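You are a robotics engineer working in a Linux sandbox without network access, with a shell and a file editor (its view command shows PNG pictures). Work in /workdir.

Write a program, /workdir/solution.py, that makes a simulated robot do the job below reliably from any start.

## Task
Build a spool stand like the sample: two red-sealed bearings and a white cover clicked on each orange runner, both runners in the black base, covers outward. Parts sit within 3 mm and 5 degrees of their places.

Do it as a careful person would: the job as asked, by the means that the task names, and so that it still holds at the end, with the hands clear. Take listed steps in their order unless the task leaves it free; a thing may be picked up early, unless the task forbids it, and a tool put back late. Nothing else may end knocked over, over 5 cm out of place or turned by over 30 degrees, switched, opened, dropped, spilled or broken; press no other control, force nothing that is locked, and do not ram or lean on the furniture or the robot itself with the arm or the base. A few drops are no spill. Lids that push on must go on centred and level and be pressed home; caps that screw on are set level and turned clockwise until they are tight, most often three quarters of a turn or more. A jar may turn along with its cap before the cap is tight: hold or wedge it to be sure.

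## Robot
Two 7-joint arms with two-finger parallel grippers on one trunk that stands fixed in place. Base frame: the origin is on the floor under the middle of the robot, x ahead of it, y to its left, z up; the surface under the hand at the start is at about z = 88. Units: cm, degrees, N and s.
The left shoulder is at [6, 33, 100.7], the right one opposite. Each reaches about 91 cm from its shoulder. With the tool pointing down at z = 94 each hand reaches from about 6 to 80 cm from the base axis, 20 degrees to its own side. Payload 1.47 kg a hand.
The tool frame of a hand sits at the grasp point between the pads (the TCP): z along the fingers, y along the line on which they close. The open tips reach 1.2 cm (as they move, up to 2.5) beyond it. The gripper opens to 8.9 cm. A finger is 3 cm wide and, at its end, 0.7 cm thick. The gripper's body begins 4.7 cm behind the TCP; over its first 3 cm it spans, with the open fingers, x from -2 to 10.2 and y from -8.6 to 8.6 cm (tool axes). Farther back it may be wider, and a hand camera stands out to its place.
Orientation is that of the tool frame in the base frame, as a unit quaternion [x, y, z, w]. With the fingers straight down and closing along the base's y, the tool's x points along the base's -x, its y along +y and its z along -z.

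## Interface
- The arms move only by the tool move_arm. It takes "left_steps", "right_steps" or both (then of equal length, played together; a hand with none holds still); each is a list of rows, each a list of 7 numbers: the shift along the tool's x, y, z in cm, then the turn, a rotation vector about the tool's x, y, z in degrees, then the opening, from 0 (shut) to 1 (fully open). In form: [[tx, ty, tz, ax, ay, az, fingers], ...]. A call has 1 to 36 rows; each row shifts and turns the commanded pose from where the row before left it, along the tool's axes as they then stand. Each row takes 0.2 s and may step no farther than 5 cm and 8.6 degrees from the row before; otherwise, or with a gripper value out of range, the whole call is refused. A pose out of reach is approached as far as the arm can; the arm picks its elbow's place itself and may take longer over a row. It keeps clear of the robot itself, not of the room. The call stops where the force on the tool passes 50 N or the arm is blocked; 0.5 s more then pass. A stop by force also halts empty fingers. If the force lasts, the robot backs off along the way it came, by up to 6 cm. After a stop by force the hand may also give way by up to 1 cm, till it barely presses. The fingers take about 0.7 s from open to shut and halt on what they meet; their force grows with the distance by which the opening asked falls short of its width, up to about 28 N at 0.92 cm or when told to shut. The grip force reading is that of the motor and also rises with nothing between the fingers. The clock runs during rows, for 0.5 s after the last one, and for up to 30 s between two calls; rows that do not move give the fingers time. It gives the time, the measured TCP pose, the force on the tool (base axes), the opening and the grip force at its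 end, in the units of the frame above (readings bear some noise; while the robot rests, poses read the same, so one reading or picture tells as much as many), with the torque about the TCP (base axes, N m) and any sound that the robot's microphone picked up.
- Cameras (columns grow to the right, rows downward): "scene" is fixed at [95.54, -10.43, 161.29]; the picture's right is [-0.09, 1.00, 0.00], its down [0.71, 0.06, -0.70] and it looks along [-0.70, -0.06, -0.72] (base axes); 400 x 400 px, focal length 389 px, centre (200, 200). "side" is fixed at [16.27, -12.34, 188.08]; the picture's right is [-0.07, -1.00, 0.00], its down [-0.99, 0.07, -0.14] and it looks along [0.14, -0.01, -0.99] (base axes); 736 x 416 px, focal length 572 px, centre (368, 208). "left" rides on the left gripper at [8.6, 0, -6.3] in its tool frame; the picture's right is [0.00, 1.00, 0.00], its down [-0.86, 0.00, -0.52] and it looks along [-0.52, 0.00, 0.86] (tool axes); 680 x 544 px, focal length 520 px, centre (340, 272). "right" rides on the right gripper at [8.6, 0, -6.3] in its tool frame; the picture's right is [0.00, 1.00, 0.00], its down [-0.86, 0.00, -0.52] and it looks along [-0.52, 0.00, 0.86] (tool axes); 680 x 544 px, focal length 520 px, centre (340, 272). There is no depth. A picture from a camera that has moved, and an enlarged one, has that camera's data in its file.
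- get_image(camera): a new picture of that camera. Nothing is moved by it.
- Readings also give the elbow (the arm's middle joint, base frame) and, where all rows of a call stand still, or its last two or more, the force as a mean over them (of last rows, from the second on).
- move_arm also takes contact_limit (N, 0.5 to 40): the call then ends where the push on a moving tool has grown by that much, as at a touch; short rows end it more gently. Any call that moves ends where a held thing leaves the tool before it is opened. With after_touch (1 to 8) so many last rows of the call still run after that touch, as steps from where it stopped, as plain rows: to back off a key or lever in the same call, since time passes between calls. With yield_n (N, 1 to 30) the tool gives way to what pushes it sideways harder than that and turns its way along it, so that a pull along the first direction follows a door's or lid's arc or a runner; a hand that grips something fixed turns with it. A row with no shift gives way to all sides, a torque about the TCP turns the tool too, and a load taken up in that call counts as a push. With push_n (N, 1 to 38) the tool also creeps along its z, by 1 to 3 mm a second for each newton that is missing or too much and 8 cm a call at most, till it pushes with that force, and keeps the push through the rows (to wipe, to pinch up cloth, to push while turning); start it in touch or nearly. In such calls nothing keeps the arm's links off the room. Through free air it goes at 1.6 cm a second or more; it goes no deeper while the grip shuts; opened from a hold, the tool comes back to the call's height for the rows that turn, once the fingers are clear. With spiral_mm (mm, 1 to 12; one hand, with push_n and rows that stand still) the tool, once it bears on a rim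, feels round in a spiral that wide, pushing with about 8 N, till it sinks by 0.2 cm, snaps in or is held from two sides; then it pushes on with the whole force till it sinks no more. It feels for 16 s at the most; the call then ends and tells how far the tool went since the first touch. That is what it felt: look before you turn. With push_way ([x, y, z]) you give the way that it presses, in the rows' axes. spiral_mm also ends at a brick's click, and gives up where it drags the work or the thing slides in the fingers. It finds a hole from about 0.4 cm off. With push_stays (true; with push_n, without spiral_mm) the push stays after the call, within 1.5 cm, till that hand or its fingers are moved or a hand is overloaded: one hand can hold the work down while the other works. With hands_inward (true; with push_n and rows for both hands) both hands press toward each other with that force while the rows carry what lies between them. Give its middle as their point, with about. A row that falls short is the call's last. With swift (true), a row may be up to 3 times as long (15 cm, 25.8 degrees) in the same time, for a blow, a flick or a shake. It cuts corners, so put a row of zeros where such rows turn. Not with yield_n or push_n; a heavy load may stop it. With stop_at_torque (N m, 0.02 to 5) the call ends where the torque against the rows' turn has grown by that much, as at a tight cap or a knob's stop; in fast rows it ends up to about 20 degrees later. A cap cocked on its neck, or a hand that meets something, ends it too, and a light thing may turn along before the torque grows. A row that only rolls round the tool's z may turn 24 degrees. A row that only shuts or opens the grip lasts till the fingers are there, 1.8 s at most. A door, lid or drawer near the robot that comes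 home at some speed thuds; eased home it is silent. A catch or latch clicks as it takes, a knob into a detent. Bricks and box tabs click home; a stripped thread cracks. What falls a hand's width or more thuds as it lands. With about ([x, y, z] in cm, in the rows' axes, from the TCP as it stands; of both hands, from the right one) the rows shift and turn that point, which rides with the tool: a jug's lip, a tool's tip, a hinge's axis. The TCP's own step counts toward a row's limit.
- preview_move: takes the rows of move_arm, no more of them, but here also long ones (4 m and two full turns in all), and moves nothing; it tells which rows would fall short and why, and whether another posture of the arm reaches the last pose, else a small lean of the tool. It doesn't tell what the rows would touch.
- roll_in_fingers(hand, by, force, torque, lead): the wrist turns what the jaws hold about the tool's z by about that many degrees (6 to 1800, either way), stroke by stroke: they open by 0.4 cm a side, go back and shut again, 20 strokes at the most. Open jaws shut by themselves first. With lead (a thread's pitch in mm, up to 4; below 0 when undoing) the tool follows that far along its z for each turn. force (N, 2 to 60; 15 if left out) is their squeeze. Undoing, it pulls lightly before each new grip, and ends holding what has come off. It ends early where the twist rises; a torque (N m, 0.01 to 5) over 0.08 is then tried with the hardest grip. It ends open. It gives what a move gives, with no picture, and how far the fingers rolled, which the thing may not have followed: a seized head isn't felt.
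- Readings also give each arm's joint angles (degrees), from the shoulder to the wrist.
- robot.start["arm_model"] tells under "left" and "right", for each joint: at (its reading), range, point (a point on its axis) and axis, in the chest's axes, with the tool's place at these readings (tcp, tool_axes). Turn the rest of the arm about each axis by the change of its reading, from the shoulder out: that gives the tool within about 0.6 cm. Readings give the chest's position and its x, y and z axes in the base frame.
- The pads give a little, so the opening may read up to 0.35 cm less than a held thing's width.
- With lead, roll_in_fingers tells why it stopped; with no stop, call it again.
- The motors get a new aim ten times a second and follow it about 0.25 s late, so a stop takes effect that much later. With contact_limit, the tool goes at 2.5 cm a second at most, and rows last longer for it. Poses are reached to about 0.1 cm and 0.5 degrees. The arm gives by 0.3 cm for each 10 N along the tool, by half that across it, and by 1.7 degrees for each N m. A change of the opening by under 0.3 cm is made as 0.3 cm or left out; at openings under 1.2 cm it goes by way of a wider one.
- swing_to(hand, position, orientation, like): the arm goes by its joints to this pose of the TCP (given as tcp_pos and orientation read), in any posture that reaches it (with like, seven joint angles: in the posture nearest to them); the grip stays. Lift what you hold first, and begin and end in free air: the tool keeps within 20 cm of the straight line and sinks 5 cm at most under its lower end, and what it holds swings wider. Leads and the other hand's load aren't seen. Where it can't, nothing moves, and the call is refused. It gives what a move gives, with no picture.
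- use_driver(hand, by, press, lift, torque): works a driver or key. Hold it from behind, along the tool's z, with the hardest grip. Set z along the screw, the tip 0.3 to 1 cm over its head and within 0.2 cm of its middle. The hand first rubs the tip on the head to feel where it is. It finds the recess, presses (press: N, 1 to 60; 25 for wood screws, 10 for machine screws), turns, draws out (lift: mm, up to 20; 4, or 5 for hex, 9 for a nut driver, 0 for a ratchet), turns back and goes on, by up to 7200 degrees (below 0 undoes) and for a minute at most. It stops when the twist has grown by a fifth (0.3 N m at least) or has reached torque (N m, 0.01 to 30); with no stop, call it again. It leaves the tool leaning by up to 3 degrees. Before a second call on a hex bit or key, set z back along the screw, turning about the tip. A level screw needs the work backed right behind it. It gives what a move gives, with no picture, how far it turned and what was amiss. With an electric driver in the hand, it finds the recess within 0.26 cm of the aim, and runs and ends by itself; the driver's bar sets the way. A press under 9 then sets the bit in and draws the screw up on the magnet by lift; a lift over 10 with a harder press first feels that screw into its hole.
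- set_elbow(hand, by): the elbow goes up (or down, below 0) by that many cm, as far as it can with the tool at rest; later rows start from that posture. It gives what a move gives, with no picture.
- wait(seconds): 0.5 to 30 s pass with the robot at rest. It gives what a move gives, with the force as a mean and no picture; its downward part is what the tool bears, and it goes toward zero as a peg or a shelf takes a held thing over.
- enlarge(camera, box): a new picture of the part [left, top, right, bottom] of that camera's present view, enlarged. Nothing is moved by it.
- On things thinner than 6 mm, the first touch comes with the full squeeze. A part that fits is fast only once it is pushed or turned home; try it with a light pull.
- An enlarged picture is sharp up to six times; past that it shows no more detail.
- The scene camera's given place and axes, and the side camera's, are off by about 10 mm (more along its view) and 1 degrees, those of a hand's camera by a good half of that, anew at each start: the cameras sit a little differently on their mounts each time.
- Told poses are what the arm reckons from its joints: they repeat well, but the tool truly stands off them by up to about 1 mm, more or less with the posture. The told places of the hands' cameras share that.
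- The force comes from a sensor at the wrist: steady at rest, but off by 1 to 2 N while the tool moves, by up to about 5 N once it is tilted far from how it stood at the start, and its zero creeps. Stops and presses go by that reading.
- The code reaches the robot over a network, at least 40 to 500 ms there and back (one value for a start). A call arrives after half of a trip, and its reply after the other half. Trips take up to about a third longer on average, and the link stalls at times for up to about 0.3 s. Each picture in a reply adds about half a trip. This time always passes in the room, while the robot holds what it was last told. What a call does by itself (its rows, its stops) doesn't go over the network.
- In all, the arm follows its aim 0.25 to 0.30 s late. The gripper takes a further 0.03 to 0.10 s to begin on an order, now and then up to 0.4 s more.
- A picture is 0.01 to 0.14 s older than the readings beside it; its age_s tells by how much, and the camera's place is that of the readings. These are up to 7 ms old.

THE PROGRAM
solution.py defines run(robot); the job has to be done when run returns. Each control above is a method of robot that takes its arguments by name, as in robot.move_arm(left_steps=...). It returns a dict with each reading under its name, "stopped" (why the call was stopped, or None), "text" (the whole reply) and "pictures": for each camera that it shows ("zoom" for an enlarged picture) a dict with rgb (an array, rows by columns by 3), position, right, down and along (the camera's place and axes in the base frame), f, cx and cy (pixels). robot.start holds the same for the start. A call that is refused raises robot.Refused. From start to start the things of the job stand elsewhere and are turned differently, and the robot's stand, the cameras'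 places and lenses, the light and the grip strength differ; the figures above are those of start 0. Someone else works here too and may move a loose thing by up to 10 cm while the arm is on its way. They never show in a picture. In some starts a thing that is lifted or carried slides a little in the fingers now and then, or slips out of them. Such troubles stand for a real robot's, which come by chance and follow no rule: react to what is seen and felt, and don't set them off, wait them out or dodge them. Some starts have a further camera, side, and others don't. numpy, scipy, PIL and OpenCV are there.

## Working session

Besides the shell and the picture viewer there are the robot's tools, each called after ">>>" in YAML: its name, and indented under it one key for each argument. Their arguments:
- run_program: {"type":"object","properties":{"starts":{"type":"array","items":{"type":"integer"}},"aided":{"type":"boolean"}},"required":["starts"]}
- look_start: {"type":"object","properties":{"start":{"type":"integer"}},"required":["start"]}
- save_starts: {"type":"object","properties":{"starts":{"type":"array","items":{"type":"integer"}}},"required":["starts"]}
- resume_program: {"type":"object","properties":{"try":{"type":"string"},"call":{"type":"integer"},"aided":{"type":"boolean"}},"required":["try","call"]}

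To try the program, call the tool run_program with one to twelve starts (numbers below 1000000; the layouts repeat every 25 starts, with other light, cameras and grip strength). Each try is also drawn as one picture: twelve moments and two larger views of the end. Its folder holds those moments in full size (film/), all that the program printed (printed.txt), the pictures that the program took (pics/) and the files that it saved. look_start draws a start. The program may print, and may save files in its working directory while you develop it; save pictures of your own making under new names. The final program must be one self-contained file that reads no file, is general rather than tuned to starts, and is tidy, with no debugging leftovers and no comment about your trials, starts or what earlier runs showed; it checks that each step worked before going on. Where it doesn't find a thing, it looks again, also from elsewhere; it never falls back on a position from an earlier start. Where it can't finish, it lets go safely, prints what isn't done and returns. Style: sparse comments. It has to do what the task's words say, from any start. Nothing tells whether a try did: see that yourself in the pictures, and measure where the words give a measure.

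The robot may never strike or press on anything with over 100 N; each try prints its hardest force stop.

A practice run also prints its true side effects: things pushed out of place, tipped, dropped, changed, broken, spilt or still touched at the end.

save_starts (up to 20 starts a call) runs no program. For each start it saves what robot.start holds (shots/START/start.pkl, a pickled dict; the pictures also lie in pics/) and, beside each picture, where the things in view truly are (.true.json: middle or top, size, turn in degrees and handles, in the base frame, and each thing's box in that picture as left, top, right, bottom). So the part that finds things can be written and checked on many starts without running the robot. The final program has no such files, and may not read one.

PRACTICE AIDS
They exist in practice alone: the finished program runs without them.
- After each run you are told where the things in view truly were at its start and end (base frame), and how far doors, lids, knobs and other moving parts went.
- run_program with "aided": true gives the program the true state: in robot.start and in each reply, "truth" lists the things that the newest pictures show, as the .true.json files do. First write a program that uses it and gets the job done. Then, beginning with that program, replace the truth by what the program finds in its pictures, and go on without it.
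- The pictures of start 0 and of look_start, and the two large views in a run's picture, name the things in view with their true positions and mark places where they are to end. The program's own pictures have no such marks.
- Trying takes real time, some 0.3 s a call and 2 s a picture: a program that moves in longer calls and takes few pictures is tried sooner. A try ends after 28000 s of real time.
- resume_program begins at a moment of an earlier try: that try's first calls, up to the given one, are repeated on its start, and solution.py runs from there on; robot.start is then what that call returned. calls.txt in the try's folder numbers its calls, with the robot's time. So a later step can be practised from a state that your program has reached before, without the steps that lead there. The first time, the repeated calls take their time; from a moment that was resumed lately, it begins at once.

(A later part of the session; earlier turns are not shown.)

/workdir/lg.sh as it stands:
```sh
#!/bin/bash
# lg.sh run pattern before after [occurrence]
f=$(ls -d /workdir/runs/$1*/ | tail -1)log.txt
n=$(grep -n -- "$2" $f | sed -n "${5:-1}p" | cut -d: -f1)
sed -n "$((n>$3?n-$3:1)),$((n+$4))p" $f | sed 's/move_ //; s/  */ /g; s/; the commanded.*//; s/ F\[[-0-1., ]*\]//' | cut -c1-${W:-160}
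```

>>> run_program:
  starts: [0,1,2,3,4,5,6,7]
  aided: true

```text
start 0: the program ran to its end; ended at 221 s after 134 calls; force stops 0; side effects: none; picture: runs/013_start0/film.png
truly, at the start (base frame, cm): stand base middle [40.3, -16.2, 88.7], turned 86.0 degrees; runner middle [29.6, -0.4, 89.1], turned -116.0 degrees; red-sealed bearing middle [31.6, -43.3, 88.3], turned 8.0 degrees; red-sealed bearing middle [27.3, 17.2, 88.3], turned 62.0 degrees; runner middle [44.8, 10.0, 89.1], turned -91.0 degrees; red-sealed bearing middle [37.9, -1.5, 88.3], turned -121.0 degrees; red-sealed bearing middle [29.1, -14.8, 88.3], turned 55.0 degrees; runner cover middle [28.6, -24.6, 88.5], turned 41.0 degrees; runner cover middle [54.6, -18.4, 88.5], turned -14.0 degrees; spares case latch middle [55.6, 17.0, 96.5], slid to 0.0 (shut 0.0, open 2.6); spares case lid middle [61.6, 12.7, 97.7], turned to -0.0 degrees (shut 0.0, open 96.0); sample stand middle [40.7, -47.0, 90.8], turned -110.0 degrees; spares case middle [61.4, 12.9, 92.4], turned -125.0 degrees; printer door middle [74.3, -2.1, 105.3], turned to 57.1 degrees (shut 0.0, open 100.0); black fan duct middle [71.6, -9.7, 90.2], turned -99.0 degrees; printed pulley middle [64.5, -31.2, 88.5], turned -90.0 degrees
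truly, at the end (base frame, cm): stand base middle [40.3, -16.2, 88.7], turned 86.0 degrees; runner middle [33.0, 6.1, 89.1], turned -116.0 degrees; red-sealed bearing middle [31.6, -43.3, 88.3], turned 8.0 degrees; red-sealed bearing middle [32.7, 1.5, 89.2], turned 119.0 degrees; runner middle [44.8, 10.0, 89.1], turned -91.0 degrees; red-sealed bearing middle [36.4, 9.1, 89.2], turned -124.0 degrees; red-sealed bearing middle [29.1, -14.8, 88.3], turned 55.0 degrees; runner cover middle [28.6, -24.6, 88.5], turned 41.0 degrees; runner cover middle [54.6, -18.4, 88.5], turned -14.0 degrees; sample stand middle [40.7, -47.0, 90.8], turned -110.0 degrees; printed pulley middle [64.5, -31.2, 88.5], turned -90.0 degrees; printed pulley middle [66.0, -27.0, 88.5], turned -90.0 degrees; ball bearing middle [67.8, -36.2, 88.3], turned -90.0 degrees; ball bearing middle [66.3, -40.4, 88.3], turned -90.0 degrees
truly, parts that move: spares case latch slides from 0 (shut) to 26 (open) mm: 0 at the start, 0 to 0 on the way, 0 at the end; spares case lid turns from 0 (shut) to 96 (open) degrees: -0 at the start, -0 to -0 on the way, -0 at the end; printer door turns from 0 (shut) to 100 (open) degrees: 57.1 at the start, 57.1 to 57.1 on the way, 57.1 at the end; bit case lid turns from 0 (shut) to 110 (open) degrees: -0 at the start, -0 to -0 on the way, -0 at the end
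Trouble: the fingers shut to 2.5 cm on a cover of 3.7 cm
Trouble: the fingers shut to 2.5 cm on a cover of 3.7 cm
Trouble: the fingers shut to 2.5 cm on a cover of 3.7 cm
Not finished: the fingers shut to 2.5 cm on a cover of 3.7 cm
JUDGE [[22.83, 26.51], [12.51, 11.73], [24.24, 14.89, 21.29, 10.65]]
calls 133 cpu 25

start 1: the program ran to its end; ended at 895 s after 453 calls; force stops 0; side effects: ss runner is still touched; ss cover is still touched; picture: runs/013_start1/film.png
truly, at the start (base frame, cm): stand base middle [67.1, -10.5, 88.7], turned -150.0 degrees; runner middle [53.5, 0.9, 89.1], turned 64.0 degrees; red-sealed bearing middle [54.5, -9.3, 88.3], turned -112.0 degrees; red-sealed bearing middle [82.0, -1.3, 88.3], turned -41.0 degrees; runner middle [63.0, 7.6, 89.1], turned -88.0 degrees; red-sealed bearing middle [49.1, -15.2, 88.3], turned 158.0 degrees; red-sealed bearing middle [69.3, 8.0, 88.3], turned 156.0 degrees; runner cover middle [54.1, -27.1, 88.5], turned -105.0 degrees; runner cover middle [67.8, -28.0, 88.5], turned 33.0 degrees
truly, at the end (base frame, cm): stand base middle [67.1, -10.6, 88.7], turned -151.0 degrees; runner middle [57.6, -0.5, 111.6], turned 0.0 degrees; red-sealed bearing middle [53.1, -0.5, 110.8], turned -180.0 degrees; red-sealed bearing middle [62.4, -10.8, 92.4], turned -151.0 degrees; runner middle [66.1, -8.8, 90.8], turned -151.0 degrees; red-sealed bearing middle [60.3, -0.5, 115.2], turned 180.0 degrees; red-sealed bearing middle [69.7, -6.7, 92.4], turned 29.0 degrees; runner cover middle [57.3, -1.5, 112.1], turned 0.0 degrees; runner cover middle [65.6, -7.9, 91.3], turned -151.0 degrees; spares case latch middle [80.6, 22.0, 96.5], slid to 0.0 (shut 0.0, open 2.6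); spares case lid middle [86.6, 17.7, 97.7], turned to -0.0 degrees (shut 0.0, open 96.0); spares case middle [86.4, 17.9, 92.4], turned -125.0 degrees; printer door middle [99.3, 2.9, 105.3], turned to 57.1 degrees (shut 0.0, open 100.0)
truly, parts that move: spares case latch slides from 0 (shut) to 26 (open) mm: 0 at the start, 0 to 0 on the way, 0 at the end; spares case lid turns from 0 (shut) to 96 (open) degrees: -0 at the start, -0 to -0 on the way, -0 at the end; printer door turns from 0 (shut) to 100 (open) degrees: 57.1 at the start, 57.1 to 57.1 on the way, 57.1 at the end; lamp key slides from 0 (shut) to 2 (open) mm: -0 at the start, -0 to -0 on the way, -0 at the end
Trouble: the runner does not go onto its seat
Trouble: the runner does not go onto its seat
Trouble: the runner does not go onto its seat
Not finished: the runner does not go onto its seat
JUDGE [[23.98, 0.03], [23.25, 0.04], [22.98, 0.07, 25.04, 0.07]]
calls 452 cpu 171

start 2: the program ran to its end; ended at 482 s after 272 calls; force stops 0; side effects: none; picture: runs/013_start2/film.png
truly, at the start (base frame, cm): stand base middle [53.0, -19.1, 88.7], turned -1.0 degrees; runner middle [33.6, 19.6, 89.1], turned -127.0 degrees; red-sealed bearing middle [33.7, -18.5, 88.3], turned 28.0 degrees; red-sealed bearing middle [49.3, 2.9, 88.3], turned 44.0 degrees; runner middle [45.4, 13.3, 89.1], turned -108.0 degrees; red-sealed bearing middle [39.6, -18.3, 88.3], turned 5.0 degrees; red-sealed bearing middle [39.1, 2.9, 88.3], turned 96.0 degrees; runner cover middle [42.4, -3.9, 88.5], turned -7.0 degrees; runner cover middle [57.8, -6.5, 88.5], turned -3.0 degrees; sample stand middle [39.6, -39.4, 90.8], turned -146.0 degrees; spares case latch middle [60.6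, 22.0, 96.5], slid to 0.0 (shut 0.0, open 2.6); spares case lid middle [66.6, 17.7, 97.7], turned to -0.0 degrees (shut 0.0, open 96.0); spares case middle [66.4, 17.9, 92.4], turned -125.0 degrees; printer door middle [79.3, 2.9, 105.3], turned to 57.1 degrees (shut 0.0, open 100.0)
truly, at the end (base frame, cm): stand base middle [53.2, -18.9, 88.7], turned -1.0 degrees; runner middle [53.2, -16.9, 90.8], turned 179.0 degrees; red-sealed bearing middle [57.3, -21.2, 92.4], turned 179.0 degrees; red-sealed bearing middle [49.0, -16.7, 92.4], turned -1.0 degrees; runner middle [53.1, -21.0, 90.8], turned -1.0 degrees; red-sealed bearing middle [49.0, -21.0, 92.4], turned -1.0 degrees; red-sealed bearing middle [57.4, -16.9, 92.4], turned -1.0 degrees; runner cover middle [53.2, -15.8, 91.3], turned 179.0 degrees; runner cover middle [53.1, -22.0, 91.3], turned -1.0 degrees; sample stand middle [39.6, -39.4, 90.8], turned -146.0 degrees; blue plug middle [34.7, 49.9, 88.5], turned -90.0 degrees; spares case latch middle [60.6, 22.0, 96.5], slid to 0.0 (shut 0.0, open 2.6); spares case lid middle [66.6, 17.7, 97.7], turned to -0.0 degrees (shut 0.0, open 96.0)
truly, parts that move: spares case latch slides from 0 (shut) to 26 (open) mm: 0 at the start, 0 to 0 on the way, 0 at the end; spares case lid turns from 0 (shut) to 96 (open) degrees: -0 at the start, -0 to -0 on the way, -0 at the end; printer door turns from 0 (shut) to 100 (open) degrees: 57.1 at the start, 57.1 to 57.1 on the way, 57.1 at the end; lamp key slides from 0 (shut) to 2 (open) mm: -0 at the start, -0 to -0 on the way, -0 at the end
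Trouble: the left hand met something on its way
Trouble: a cover has moved
Trouble: a runner does not sit where it should
Done
JUDGE [[0.07, 0.09], [0.07, 0.06], [0.12, 0.06, 0.08, 0.1]]
calls 271 cpu 58

start 3: the program ran to its end; ended at 466 s after 227 calls; force stops 0; side effects: none; picture: runs/013_start3/film.png
truly, at the start (base frame, cm): stand base middle [70.1, -9.1, 88.7], turned -17.0 degrees; runner middle [55.2, -0.7, 89.1], turned 179.0 degrees; red-sealed bearing middle [49.2, -12.0, 88.3], turned 30.0 degrees; red-sealed bearing middle [76.6, -20.0, 88.3], turned 12.0 degrees; runner middle [65.6, 10.1, 89.1], turned -109.0 degrees; red-sealed bearing middle [53.2, 13.2, 88.3], turned -118.0 degrees; red-sealed bearing middle [56.0, -27.4, 88.3], turned 63.0 degrees; runner cover middle [72.4, -25.5, 88.5], turned -2.0 degrees; runner cover middle [62.7, -22.7, 88.5], turned -90.0 degrees
truly, at the end (base frame, cm): stand base middle [70.1, -9.1, 88.7], turned -17.0 degrees; runner middle [55.4, -0.7, 89.1], turned 180.0 degrees; red-sealed bearing middle [59.6, -2.4, 89.2], turned -22.0 degrees; red-sealed bearing middle [53.5, 2.7, 88.7], turned 65.0 degrees; runner middle [51.0, 8.2, 89.1], turned -109.0 degrees; red-sealed bearing middle [51.2, -2.3, 89.2], turned -124.0 degrees; red-sealed bearing middle [53.9, 11.6, 89.2], turned 109.0 degrees; runner cover middle [72.4, -25.5, 88.5], turned -2.0 degrees; runner cover middle [55.4, -1.2, 90.2], turned 180.0 degrees; spares case latch middle [80.6, 22.0, 96.5], slid to 0.0 (shut 0.0, open 2.6); spares case middle [86.4, 17.9, 92.4], turned -125.0 degrees; spares case lid middle [86.6, 17.7, 97.7], turned to -0.0 degrees (shut 0.0, open 96.0); blue plug middle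 [54.7, 49.9, 88.5], turned -90.0 degrees
truly, parts that move: spares case latch slides from 0 (shut) to 26 (open) mm: 0 at the start, 0 to 0 on the way, 0 at the end; spares case lid turns from 0 (shut) to 96 (open) degrees: -0 at the start, -0 to -0 on the way, -0 at the end; printer door turns from 0 (shut) to 100 (open) degrees: 57.1 at the start, 57.1 to 57.1 on the way, 57.1 at the end; lamp key slides from 0 (shut) to 2 (open) mm: -0 at the start, -0 to -0 on the way, -0 at the end; black screwdriver trigger slides from 0 (shut) to 5 (open) mm: -0 at the start, -0 to -0 on the way, -0 at the end; bit case lid turns from 0 (shut) to 110 (open) degrees: -0 at the start, -0 to -0 on the way, -0 at the end
Trouble: swing_to was refused: it found no way there; nothing moved
Trouble: the fingers shut to 0.9 cm on a bearing of 2.2 cm
Trouble: a bearing slipped out of the right hand
Trouble: the fingers shut to 0.9 cm on a bearing of 2.2 cm
Trouble: a bearing has moved
Trouble: the fingers shut to 1.0 cm on a bearing of 2.2 cm
Trouble: a bearing has moved
Trouble: a bearing slipped out of the right hand
Not finished: a bearing slipped out of the right hand
JUDGE [[16.68, 25.02], [14.1, 16.41], [8.52, 16.15, 16.22, 21.85]]
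calls 225 cpu 55

start 4: the program ran to its end; ended at 581 s after 293 calls; force stops 0; side effects: none; picture: runs/013_start4/film.png
truly, at the start (base frame, cm): stand base middle [60.4, -9.8, 88.7], turned -90.0 degrees; runner middle [36.1, 5.4, 89.1], turned -111.0 degrees; red-sealed bearing middle [49.0, -24.6, 88.3], turned 96.0 degrees; red-sealed bearing middle [47.3, -29.0, 88.3], turned 169.0 degrees; runner middle [47.9, 10.6, 89.1], turned -86.0 degrees; red-sealed bearing middle [47.8, -8.9, 88.3], turned 117.0 degrees; red-sealed bearing middle [53.0, 0.1, 88.3], turned -50.0 degrees; runner cover middle [34.5, -21.7, 88.5], turned -84.0 degrees; runner cover middle [36.8, -8.2, 88.5], turned -99.0 degrees; spares case latch middle [60.6, 22.0, 96.5], slid to 0.0 (shut 0.0, open 2.6); spares case lid middle [66.6, 17.7, 97.7], turned to -0.0 degrees (shut 0.0, open 96.0); sample stand middle [43.4, -41.3, 90.8], turned -103.0 degrees; spares case middle [66.4, 17.9, 92.4], turned -125.0 degrees; printer door middle [79.3, 2.9, 105.3], turned to 57.1 degrees (shut 0.0, open 100.0)
truly, at the end (base frame, cm): stand base middle [60.7, -9.7, 88.7], turned -90.0 degrees; runner middle [58.6, -9.7, 90.8], turned -89.0 degrees; red-sealed bearing middle [62.9, -13.9, 92.4], turned -89.0 degrees; red-sealed bearing middle [62.8, -5.5, 92.4], turned 90.0 degrees; runner middle [62.7, -9.7, 90.8], turned 91.0 degrees; red-sealed bearing middle [58.5, -5.5, 92.4], turned 91.0 degrees; red-sealed bearing middle [58.5, -13.9, 92.4], turned 91.0 degrees; runner cover middle [63.8, -9.7, 91.3], turned 91.0 degrees; runner cover middle [57.5, -9.7, 91.3], turned -89.0 degrees; sample stand middle [43.4, -41.3, 90.8], turned -103.0 degrees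; blue plug middle [34.6, 49.9, 88.5], turned -90.0 degrees; spares case latch middle [60.6, 22.0, 96.5], slid to 0.0 (shut 0.0, open 2.6); spares case lid middle [66.6, 17.7, 97.7], turned to -0.0 degrees (shut 0.0, open 96.0)
truly, parts that move: spares case latch slides from 0 (shut) to 26 (open) mm: 0 at the start, 0 to 0 on the way, 0 at the end; spares case lid turns from 0 (shut) to 96 (open) degrees: -0 at the start, -0 to -0 on the way, -0 at the end; printer door turns from 0 (shut) to 100 (open) degrees: 57.1 at the start, 57.1 to 57.1 on the way, 57.1 at the end; left belt tension knob turns from 0 (shut) to 180 (open) degrees: 180 at the start, 180 to 180 on the way, 180 at the end; right belt tension knob turns from 0 (shut) to 180 (open) degrees: 180 at the start, 180 to 180 on the way, 180 at the end; black screwdriver trigger slides from 0 (shut) to 5 (open) mm: -0 at the start, -0 to -0 on the way, -0 at the end; bit case lid turns from 0 (shut) to 110 (open) degrees: -0 at the start, -0 to -0 on the way, -0 at the end
Trouble: a runner has moved
Done
JUDGE [[0.06, 0.06], [0.04, 0.11], [0.07, 0.07, 0.07, 0.07]]
calls 292 cpu 63

start 5: the program ran to its end; ended at 509 s after 288 calls; force stops 0; side effects: none; picture: runs/013_start5/film.png
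truly, at the start (base frame, cm): stand base middle [80.0, -11.2, 88.7], turned 56.0 degrees; runner middle [56.0, -0.3, 89.1], turned -96.0 degrees; red-sealed bearing middle [54.6, 8.9, 88.3], turned -9.0 degrees; red-sealed bearing middle [70.2, -15.7, 88.3], turned 168.0 degrees; runner middle [62.8, 13.8, 89.1], turned -107.0 degrees; red-sealed bearing middle [65.3, -1.3, 88.3], turned -129.0 degrees; red-sealed bearing middle [56.6, -12.9, 88.3], turned 72.0 degrees; runner cover middle [53.2, -32.3, 88.5], turned -68.0 degrees; runner cover middle [72.4, -24.4, 88.5], turned 157.0 degrees
truly, at the end (base frame, cm): stand base middle [65.3, -17.8, 88.7], turned 55.0 degrees; runner middle [67.1, -18.9, 90.8], turned 55.0 degrees; red-sealed bearing middle [64.8, -22.5, 92.4], turned -125.0 degrees; red-sealed bearing middle [61.1, -20.0, 92.4], turned -125.0 degrees; runner middle [63.6, -16.6, 90.8], turned -125.0 degrees; red-sealed bearing middle [65.9, -13.1, 92.4], turned -125.0 degrees; red-sealed bearing middle [69.5, -15.5, 92.4], turned -125.0 degrees; runner cover middle [62.7, -16.0, 91.3], turned -125.0 degrees; runner cover middle [67.9, -19.5, 91.3], turned 55.0 degrees; blue plug middle [54.7, 49.9, 88.5], turned -90.0 degrees; sample stand middle [66.9, -41.6, 90.8], turned -123.0 degrees
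truly, parts that move: spares case latch slides from 0 (shut) to 26 (open) mm: 0 at the start, 0 to 0 on the way, 0 at the end; spares case lid turns from 0 (shut) to 96 (open) degrees: -0 at the start, -0 to -0 on the way, -0 at the end; printer door turns from 0 (shut) to 100 (open) degrees: 57.1 at the start, 57.1 to 57.1 on the way, 57.1 at the end; black screwdriver trigger slides from 0 (shut) to 5 (open) mm: -0 at the start, -0 to -0 on the way, -0 at the end
Trouble: a bearing has moved
Done
JUDGE [[0.15, 0.04], [0.08, 0.11], [0.16, 0.06, 0.08, 0.1]]
calls 287 cpu 65

start 6: the program ran to its end; ended at 244 s after 143 calls; force stops 3, the hardest at 71 N; side effects: ss cover is still touched; picture: runs/013_start6/film.png
truly, at the start (base frame, cm): stand base middle [48.8, -8.1, 88.7], turned 157.0 degrees; runner middle [33.9, 13.6, 89.1], turned 83.0 degrees; red-sealed bearing middle [48.8, 23.1, 88.3], turned -154.0 degrees; red-sealed bearing middle [33.0, -18.1, 88.3], turned 36.0 degrees; runner middle [45.0, 10.5, 89.1], turned -106.0 degrees; red-sealed bearing middle [38.7, -29.1, 88.3], turned -3.0 degrees; red-sealed bearing middle [33.8, 1.8, 88.3], turned 3.0 degrees; runner cover middle [33.5, -8.9, 88.5], turned 43.0 degrees; runner cover middle [48.2, -23.4, 88.5], turned 27.0 degrees; spares case latch middle [60.6, 22.0, 96.5], slid to 0.0 (shut 0.0, open 2.6); sample stand middle [45.0, -39.5, 90.8], turned -110.0 degrees; spares case lid middle [66.6, 17.7, 97.7], turned to -0.0 degrees (shut 0.0, open 96.0); spares case middle [66.4, 17.9, 92.4], turned -125.0 degrees; printed pulley middle [69.5, -26.2, 88.5], turned -90.0 degrees
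truly, at the end (base frame, cm): stand base middle [48.8, -8.1, 88.7], turned 157.0 degrees; runner middle [33.9, 13.7, 89.1], turned 83.0 degrees; red-sealed bearing middle [48.8, 23.1, 88.3], turned -154.0 degrees; red-sealed bearing middle [32.8, 18.0, 89.2], turned 111.0 degrees; runner middle [45.0, 10.5, 89.1], turned -106.0 degrees; red-sealed bearing middle [38.7, -29.1, 88.3], turned -3.0 degrees; red-sealed bearing middle [31.7, 9.7, 89.2], turned 19.0 degrees; runner cover middle [30.8, 27.8, 103.8], turned -11.0 degrees; runner cover middle [48.2, -23.4, 88.5], turned 27.0 degrees; blue plug middle [34.6, 49.9, 88.5], turned -90.0 degrees; spares case latch middle [60.6, 22.0, 96.5], slid to 0.0 (shut 0.0, open 2.6); spares case lid middle [66.6, 17.7, 97.7], turned to -0.0 degrees (shut 0.0, open 96.0); spares case middle [66.4, 17.9, 92.4], turned -125.0 degrees; steel parts dish middle [68.5, 41.5, 90.1], turned -90.0 degrees
truly, parts that move: spares case latch slides from 0 (shut) to 26 (open) mm: 0 at the start, 0 to 0 on the way, 0 at the end; spares case lid turns from 0 (shut) to 96 (open) degrees: -0 at the start, -0 to -0 on the way, -0 at the end; printer door turns from 0 (shut) to 100 (open) degrees: 57.1 at the start, 57.1 to 57.1 on the way, 57.1 at the end
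Trouble: the fingers shut to 2.5 cm on a cover of 3.7 cm
Trouble: a cover has moved
Trouble: the cover does not go onto its seat
Trouble: the right arm fell short: stopped in row 4 (left hand): the force on the tool passed its limit at 63 N (the readings are from after the stop) (hand on the other arm); the commanded pose is now the measured one
Trouble: the right arm fell short: stopped in row 4 (left hand): the force on the tool passed its limit at 71 N (the readings are from after the stop) (hand on the other arm); the commanded pose is now the measured one
Trouble: the right arm fell short: stopped in row 4 (left hand): the force on the tool passed its limit at 71 N (the readings are from after the stop) (hand on the other arm); the commanded pose is now the measured one
Not finished: the right arm fell short: stopped in row 4 (left hand): the force on the tool passed its limit at 71 N (the readings are from after the stop) (hand on the other arm); the commanded pose is now the measured one
JUDGE [[25.41, 17.41], [40.24, 12.78], [28.05, 26.15, 21.76, 20.23]]
calls 142 cpu 28

start 7: the program ran to its end; ended at 618 s after 298 calls; force stops 1, the hardest at 50 N; side effects: none; picture: runs/013_start7/film.png
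truly, at the start (base frame, cm): stand base middle [77.2, -11.7, 88.7], turned -98.0 degrees; runner middle [53.8, -8.7, 89.1], turned -108.0 degrees; red-sealed bearing middle [63.8, -20.6, 88.3], turned -38.0 degrees; red-sealed bearing middle [67.3, -15.8, 88.3], turned -44.0 degrees; runner middle [64.0, -6.3, 89.1], turned -103.0 degrees; red-sealed bearing middle [56.3, 15.6, 88.3], turned 51.0 degrees; red-sealed bearing middle [65.6, 12.7, 88.3], turned -105.0 degrees; runner cover middle [54.8, -22.3, 88.5], turned 177.0 degrees; runner cover middle [64.2, -33.0, 88.5], turned -176.0 degrees
truly, at the end (base frame, cm): stand base middle [65.4, -17.8, 88.7], turned -98.0 degrees; runner middle [67.4, -18.1, 90.8], turned 82.0 degrees; red-sealed bearing middle [68.1, -14.0, 92.4], turned -98.0 degrees; red-sealed bearing middle [67.0, -22.3, 92.4], turned 82.0 degrees; runner middle [63.3, -17.6, 90.8], turned -98.0 degrees; red-sealed bearing middle [63.8, -13.4, 92.4], turned 82.0 degrees; red-sealed bearing middle [62.6, -21.7, 92.4], turned 82.0 degrees; runner cover middle [68.5, -18.3, 91.3], turned 82.0 degrees; runner cover middle [62.3, -17.4, 91.3], turned -98.0 degrees; blue plug middle [54.7, 44.9, 88.5], turned -90.0 degrees
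truly, parts that move: printer door turns from 0 (shut) to 100 (open) degrees: 57.1 at the start, 57.1 to 57.1 on the way, 57.1 at the end; spares case latch slides from 0 (shut) to 26 (open) mm: 0 at the start, 0 to 0 on the way, 0 at the end; spares case lid turns from 0 (shut) to 96 (open) degrees: -0 at the start, -0 to -0 on the way, -0 at the end; black screwdriver trigger slides from 0 (shut) to 5 (open) mm: -0 at the start, -0 to -0 on the way, -0 at the end
Done
JUDGE [[0.04, 0.11], [0.08, 0.06], [0.09, 0.08, 0.11, 0.1]]
calls 297 cpu 77
```

```bash
cd /workdir; for r in runs/013_*; do echo -n "$(stat -c %y $r/log.txt | cut -c12-19) "; done; echo; ./lg.sh 013_start0 "Trouble" 10 9 1; echo; ./lg.sh 013_start6 "Trouble" 10 36 1
```

```text
19:25:58 19:45:13 19:32:48 19:30:22 19:35:22 19:33:43 19:27:29 19:36:03 
 #110 196.7 l (29.48,-23.93,100.92 y-139.4 t179.7) F[-0.4, 0.4, 0.4] w5.95 j7=-62 e17,123 
 #111 198.4 l (29.43,-23.87,99.37 y-139.3 t179.7) F[-0.4, 0.1, 0.0] w5.95 j7=-62 e17,123 7 
 fit#112 sight (29.68,-26.06,87.97 y41.0 t0.0) d[ 0.03 -0. -0.03][0. 0. 0.18] s0.92 n264
 #113 199.7 l (29.43,-23.88,99.38 y-138.8 t179.7) F[-0.5, 0.3, 0.0] w4.76 j7=-61 e17,123 
 #114 200.7 l (28.86,-24.39,97.08 y-138.8 t179.7) F[-0.5, 0.1, 0.3] w4.76 j7=-60 e17,123 
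 TEXT time: 200.7 | left_tcp_pos: [28.86, -24.39, 97.08] | left_orientation: [-0.352, 0.936, -0.002, 0.001] | left_wrist_force: [-0.5, 0.1, 0.3] | left_wrist_to
 #115 202.8 l (28.82,-24.38,95.65 y-138.9 t180.0) F[-0.3, 0.1, 0.0] w4.76 j7=-69 e15,124 7 
 TEXT time: 202.8 | left_tcp_pos: [28.82, -24.38, 95.65] | left_orientation: [-0.351, 0.936, 0.0, 0.0] | left_wrist_force: [-0.3, 0.1, 0.0] | left_wrist_torque:
 #116 203.8 l (28.81,-24.37,95.65 y-138.9 t180.0) F[-0.5, 0.1, 0.1] w2.45 j7=-69 e15,124 
 #117 204.8 l (28.81,-24.38,95.66 y-138.9 t180.0) F[-0.4, 0.0, 0.0] w4.62 j7=-69 e15,124 
Trouble: the fingers shut to 2.5 cm on a cover of 3.7 cm
> pick L cover(29.68,-26.06,87.97 y41.0 t0.0) grip(w3.68 lean0 x-0.0)
 #118 206.0 l (28.81,-24.38,95.66 y-138.9 t180.0) F[-0.3, 0.1, 0.0] w5.95 j7=-69 e15,124 
 #119 207.5 l (29.39,-23.93,99.53 y-138.9 t180.0) F[-0.3, -0.1, -0.1] w5.95 j7=-70 e16,124 
 fit#120 sight (29.69,-26.05,87.97 y41.0 t0.0) d[0.01 0.01 0.01][ 0. 0. -0.01] s0.93 n265
 #121 208.7 l (29.38,-23.93,99.51 y-138.9 t180.0) F[-0.2, 0.0, -0.2] w4.76 j7=-70 e16,124 
 #122 209.8 l (28.77,-24.38,97.21 y-138.9 t180.0) F[-0.3, -0.2, -0.1] w4.76 j7=-69 e16,124 
 TEXT time: 209.8 | left_tcp_pos: [28.77, -24.38, 97.21] | left_orientation: [-0.351, 0.936, 0.0, 0.0] | left_wrist_force: [-0.3, -0.2, -0.1] | left_wrist_torqu
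 #123 211.0 l (28.77,-24.44,96.18 y-138.9 t180.0) F[-0.5, 0.1, -0.2] w4.76 j7=-69 e15,123 7 
 TEXT time: 211.0 | left_tcp_pos: [28.77, -24.44, 96.18] | left_orientation: [-0.351, 0.936, 0.0, 0.0] | left_wrist_force: [-0.5, 0.1, -0.2] | left_wrist_torque

 fit#83 sits (32.74,18.11,88.90 y82.9 t0.1) d[0. 0.01 0.04][-0.01 0.13 0. ] s1.00 n117
> pick R cover(34.70,-10.13,88.00 y42.8 t0.0) grip(w3.68 lean0 x0.0)
 #84 156.8 r (34.28,12.52,100.14 y104.7 t179.5) F[0.3, 0.4, 0.3] w5.95 j7=-42 e-25,128 
 #85 159.5 r (32.73,-9.62,99.55 y43.1 t180.0) F[0.1, 0.7, 0.2] w5.95 j7=-10 e-34,129 
 fit#86 sight (34.73,-10.19,88.03 y42.8 t0.0) d[-0.02 -0.06 0.03][0. 0. 0.08] s0.95 n266
 #87 160.8 r (32.74,-9.60,99.55 y43.2 t180.0) F[0.2, 0.6, 0.3] w4.75 j7=-10 e-34,129 
 #88 161.9 r (33.50,-8.82,95.60 y43.1 t179.9) F[0.0, 0.1, 0.4] w4.75 j7=-9 e-33,130 
 #89 164.9 r (33.51,-8.84,90.65 y42.7 t180.0) F[0.1, 0.4, 0.6] w4.75 j7=-8 e-32,130 7 
 #90 166.0 r (33.51,-8.85,90.66 y42.7 t179.5) F[-0.1, 0.6, 0.5] w2.45 j7=-8 e-32,130 
 #91 167.2 r (33.51,-8.85,90.66 y42.7 t179.5) F[0.0, 0.4, 0.4] w4.63 j7=-8 e-32,130 
Trouble: the fingers shut to 2.5 cm on a cover of 3.7 cm
> pick R cover(34.73,-10.19,88.03 y42.8 t0.0) grip(w3.68 lean0 x0.0)
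 #92 168.4 r (33.51,-8.85,90.65 y42.7 t179.5) F[0.0, 0.4, 0.5] w5.95 j7=-8 e-32,130 
 #93 169.3 r (33.46,-8.89,94.01 y42.7 t179.5) F[0.2, 0.5, 0.2] w5.95 j7=-8 e-33,130 
 #94 170.8 r (32.62,-9.61,99.60 y42.7 t179.9) F[-0.1, 0.4, 0.2] w5.95 j7=-9 e-34,129 
 fit#95 sight (34.73,-10.19,88.03 y42.8 t0.0) d[0. 0. 0.][0. 0. 0.] s0.00 n0
Trouble: a cover has moved
> pick R cover(36.82,-15.72,88.03 y38.9 t0.0) grip(w3.68 lean0 x0.0)
 #96 172.8 r (34.75,-15.06,99.57 y39.2 t179.9) F[0.0, 0.7, 0.2] w5.95 j7=-13 e-34,129 
 fit#97 sight (36.82,-15.70,88.03 y38.9 t0.0) d[0.01 0.01 0. ][ 0. 0. -0.] s0.95 n267
 #98 174.1 r (34.75,-15.05,99.58 y39.2 t179.9) F[0.2, 0.6, 0.3] w4.75 j7=-13 e-34,129 
 #99 175.2 r (35.70,-14.28,95.61 y39.2 t179.9) F[0.2, 0.1, 0.3] w4.75 j7=-12 e-33,130 
 #100 178.2 r (35.73,-14.26,90.56 y38.7 t179.9) F[0.2, 0.4, 0.5] w4.75 j7=-12 e-33,130 7 
 #101 179.4 r (35.73,-14.26,90.55 y38.7 t179.9) F[0.2, 0.4, 0.5] w3.67 j7=-12 e-33,130 
 #102 180.7 r (35.73,-14.27,93.02 y38.6 t179.9) F[0.1, 0.4, 0.0] w3.67 j7=-12 e-33,130 
> mount R runner(35.16,13.56,88.01 y82.9 t0.0) cover 
 #103 181.6 r (35.70,-14.26,93.99 y38.6 t179.9) F[0.1, 0.4, 0.1] w3.67 j7=-12 e-33,130 
 #104 184.7 r (27.01,15.99,100.22 y83.0 t179.6) F[0.1, 0.3, 0.2] w3.67 j7=-11 e-24,128 
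 fit#105 sight (35.16,13.56,87.99 y82.9 t0.0) d[ 0. -0. -0.02][ 0. 0. -0.01] s0.95 n294
> search R runner(35.16,13.56,88.01 y82.9 t0.0)
 #106 188.6 r (29.83,13.74,114.22 y0.4 t149.1) F[0.2, 0.2, 0.1] w3.67 j7=80 e-27,130 
 #108 190.4 r (29.93,23.57,114.16 y-0.7 t149.0) F[-2.7, -12.4, -1.1] w3.67 j7=86 e-18,126 
 #110 194.5 r (27.06,16.15,100.15 y82.7 t179.8) w3.67 j7=-6 e-25,128 
 fit#111 sight (35.16,13.56,88.02 y82.9 t0.0) d[ 0.02 -0.07 -0.03][0. 0. 0.15] s0.95 n286
> search R runner(35.09,13.55,88.05 y82.8 t0.0)
 #112 198.4 r (29.94,13.68,114.19 y0.2 t148.9) F[-0.1, 0.2, 0.1] w3.67 j7=81 e-28,130 
 #114 200.3 r (29.93,23.54,114.26 y-0.5 t148.9) F[-2.9, -12.9, -0.7] w3.67 j7=88 e-18,125 
 #116 204.2 r (26.99,16.08,100.13 y82.7 t179.9) F[0.0, 0.2, 0.1] w3.67 j7=1 e-26,126 
 fit#117 sight (35.18,13.57,88.03 y82.9 t0.0) d[ 0.04 -0.11 -0.02][0. 0. 0.14] s0.95 n296
> search R runner(35.06,13.54,88.05 y82.8 t0.0)
 #118 208.2 r (29.92,13.60,114.21 y0.2 t149.0) F[0.0, 0.2, 0.1] w3.67 j7=80 e-28,130 
 #120 210.1 r (29.94,23.57,114.24 y-0.4 t148.8) F[-2.3, -13.0, -0.9] w3.67 j7=89 e-18,125 
 #122 214.1 r (27.10,16.09,100.17 y82.5 t179.6) F[0.1, 0.2, 0.3] w3.67 j7=10 e-27,123 
 fit#123 sight (35.18,13.57,88.02 y82.9 t0.0) d[ 0.05 -0.09 -0.04][0. 0. 0.18] s0.96 n292
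> search R runner(35.09,13.54,88.05 y82.7 t0.0)
 #124 218.0 r (29.87,13.71,114.19 y0.6 t149.0) F[-0.2, 0.1, -0.3] w3.67 j7=82 e-28,130 
 #126 219.9 r (29.94,23.57,114.15 y-0.5 t148.8) F[-2.4, -12.6, -1.1] w3.67 j7=91 e-18,124 
```

```bash
cd /workdir
W=230 ./lg.sh 013_start7 "passed its" 8 5 1; echo; ./lg.sh 013_start3 "Trouble" 3 32 1
```

```text
 #103 219.7 r (54.56,-8.91,92.30 y73.2 t179.9) F[-0.2, -0.1, -0.1] w4.41 j7=-42 e-29,127 
 #104 220.9 r (54.47,-9.03,95.61 y73.2 t179.9) F[-0.4, -0.4, -0.1] w4.41 j7=-43 e-29,128 
 #105 222.6 r (53.50,-9.90,100.07 y73.2 t179.9) F[-0.2, -0.2, -0.1] w4.41 j7=-44 e-30,129 
 fit#106 sight (52.77,-8.38,88.14 y-107.2 t0.0) d[-0.06 0.05 0.17][0. 0. 0.18] s0.85 n161
 fit#106 sits (52.77,-8.36,89.80 y-107.1 t0.3) d[-0.02 -0. 0.06][-0.19 0.21 0.05] s0.92 n236
> click_cover runner(52.77,-8.38,88.14 y-107.2 t0.0)
 #107 225.2 r (53.50,-9.90,100.06 y72.6 t179.9) F[-0.4, -0.1, -0.1] w0.0 j7=-44 e-30,129 
 #108 226.4 r (54.81,-8.98,94.27 y72.6 t179.9) F[-0.3, 0.0, 0.1] w0.0 j7=-42 e-29,127 
 #109 231.2 r (55.14,-8.86,93.12 y72.6 t179.4) F[-0.8, 0.1, 1.3] w0.0 j7=-42 e-29,127 28 stopped in row 20 (right hand): the force on the tool passed its limit at 50 N (the readings are from after the stop); the command {'heard': 
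 pressed 28 -0.148
 #110 232.3 r (55.10,-8.95,93.62 y72.6 t179.4) F[-0.2, -0.3, 0.0] w0.0 j7=-42 e-29,127 {'stops so far': '1, the hardest at 50 N'}
 #111 233.3 r (54.80,-9.04,96.19 y72.6 t179.7) F[-0.4, -0.3, -0.1] w0.0 j7=-43 e-29,128 {'stops so far': '1, the hardest at 50 N'}
 #112 235.0 r (53.56,-9.89,100.24 y72.6 t179.7) F[-0.2, -0.4, -0.1] w0.0 j7=-44 e-30,129 {'stops so far': '1, the hardest at 50 N'}
 fit#113 sight (53.08,-8.24,88.07 y-107.0 t0.0) d[-0.23 0.26 -0.07][0. 0. 0.14] s0.91 n174

> pick R cover(60.91,-22.96,88.00 y-90.2 t0.0) grip(w3.68 lean0 x-0.0)
 #84 188.0 r (54.31,-1.49,100.10 y39.0 t179.8) F[-0.3, -0.4, 0.2] w5.96 j7=4 e-29,126 
 #85 189.2 r (54.26,-1.46,100.96 y39.0 t179.8) F[-0.4, -0.3, 0.5] w5.96 j7=4 e-29,126 
Trouble: swing_to was refused: it found no way there; nothing moved
> pick R cover(60.91,-22.96,88.00 y-90.2 t0.0) grip(w3.68 lean0 x-0.0)
 #86 192.6 swing r (54.28,-1.54,100.98 y38.9 t179.7) F[-0.3, -0.5, 0.2] w5.96 j7=-17 e-20,125 
 #87 194.9 r (62.75,-24.06,100.92 y89.9 t179.7) F[-0.2, 0.0, 0.4] w5.96 j7=-91 e-25,126 
 #88 196.8 r (62.77,-24.14,99.52 y89.8 t179.7) F[-0.2, -0.6, 0.5] w5.96 j7=-91 e-25,126 7 
 fit#89 sight (60.87,-22.76,87.98 y-90.4 t0.0) d[-0.19 -0.04 -0.02][ 0. 0. -0.17] s0.92 n268
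 #90 198.7 r (62.76,-24.14,99.53 y89.8 t179.8) F[-0.2, -0.4, 0.2] w4.77 j7=-91 e-25,126 
 #91 200.0 r (62.78,-22.72,95.56 y89.8 t179.8) F[-0.2, -0.4, 0.5] w4.77 j7=-90 e-25,125 
 #92 203.2 r (62.76,-22.76,90.46 y89.8 t179.6) F[-0.3, -0.4, 0.3] w4.77 j7=-92 e-24,124 7 
 #93 204.5 r (62.76,-22.75,90.50 y89.4 t179.7) F[-0.2, -0.6, 0.7] w3.67 j7=-92 e-24,124 
 #94 206.0 r (62.76,-22.81,92.95 y89.4 t179.7) F[-0.3, -0.3, -0.1] w3.67 j7=-91 e-24,125 
> mount R runner(55.26,0.52,87.99 y179.4 t0.0) cover 
 #95 207.2 r (62.73,-22.81,94.05 y89.4 t179.7) F[-0.3, -0.1, -0.2] w3.67 j7=-90 e-24,125 
 #96 210.9 r (56.73,-7.77,100.19 y-0.3 t179.5) F[-0.2, -0.3, -0.1] w3.67 j7=13 e-20,126 
 fit#97 sight (55.33,0.52,87.98 y179.3 t0.0) d[-0.07 -0. -0.01][ 0. 0. -0.11] s0.88 n282
 fit#98 measure_hold (56.71,-5.84,97.64 y179.5 t0.8) d[ 0.02 -0.07 -0. ][-0.16 -0.26 -0.12] s0.64 n161
 fit#98 measure_hold (56.71,-5.84,97.63 y179.5 t0.7) d[-0.78 -0.07 -0. ][-0.07 -0.24 -0.12] s0.63 n160
 #99 214.8 r (55.35,-1.40,93.62 y-0.7 t179.7) F[-0.2, -0.1, 0.1] w3.67 j7=17 e-16,123 
 fit#100 measure_hold (55.41,0.49,91.11 y179.1 t0.3) d[-0.05 0. 0.07][-0.33 0.12 -0.05] s0.71 n175
 #101 217.0 r (55.28,-1.40,92.90 y-0.7 t179.7) F[-0.2, -0.5, 0.0] w3.67 j7=17 e-16,123 
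 #102 219.7 r (55.35,-1.36,92.23 y-0.7 t179.5) F[-0.1, -0.5, 7.6] w3.67 j7=17 e-16,123 8 
 gap 0.132
 #103 221.4 r (55.35,-1.35,92.24 y-0.7 t179.5) F[-0.2, -0.3, 0.4] w4.41 j7=17 e-16,123 
 #104 222.7 r (55.32,-1.40,96.19 y-0.7 t179.5) F[0.1, -0.2, 0.1] w4.41 j7=18 e-17,124 
 #105 224.4 r (54.14,-0.65,100.12 y-0.7 t179.5) F[-0.1, -0.5, 0.1] w4.41 j7=21 e-18,125 
 fit#106 sight (55.36,0.49,88.10 y179.1 t0.0) d[-0.03 0.03 0.12][ 0. 0. -0.17] s0.90 n221
 fit#106 sits (55.36,0.50,89.72 y179.1 t0.4) d[-0. -0.01 0.02][-0.29 -0.27 0.01] s0.96 n250
> click_cover runner(55.36,0.49,88.10 y179.1 t0.0)
 #107 227.0 r (54.08,-0.61,100.07 y-0.6 t179.2) F[-0.6, -0.3, 0.1] w0.0 j7=21 e-18,125 
 #108 228.5 r (55.34,-1.63,94.17 y-0.7 t179.8) F[-0.4, -0.3, 0.3] w0.0 j7=17 e-17,124 
 #109 234.2 r (55.47,-1.55,92.99 y-0.6 t179.6) F[-0.1, -0.1, 2.3] w0.0 j7=17 e-17,124 28 TOUCH {'heard': 'snap'}
 pressed 28 -0.235
 #110 235.2 r (55.36,-1.71,93.53 y-0.7 t179.6) F[0.0, -0.2, 0.2] w0.0 j7=17 e-17,124 
```

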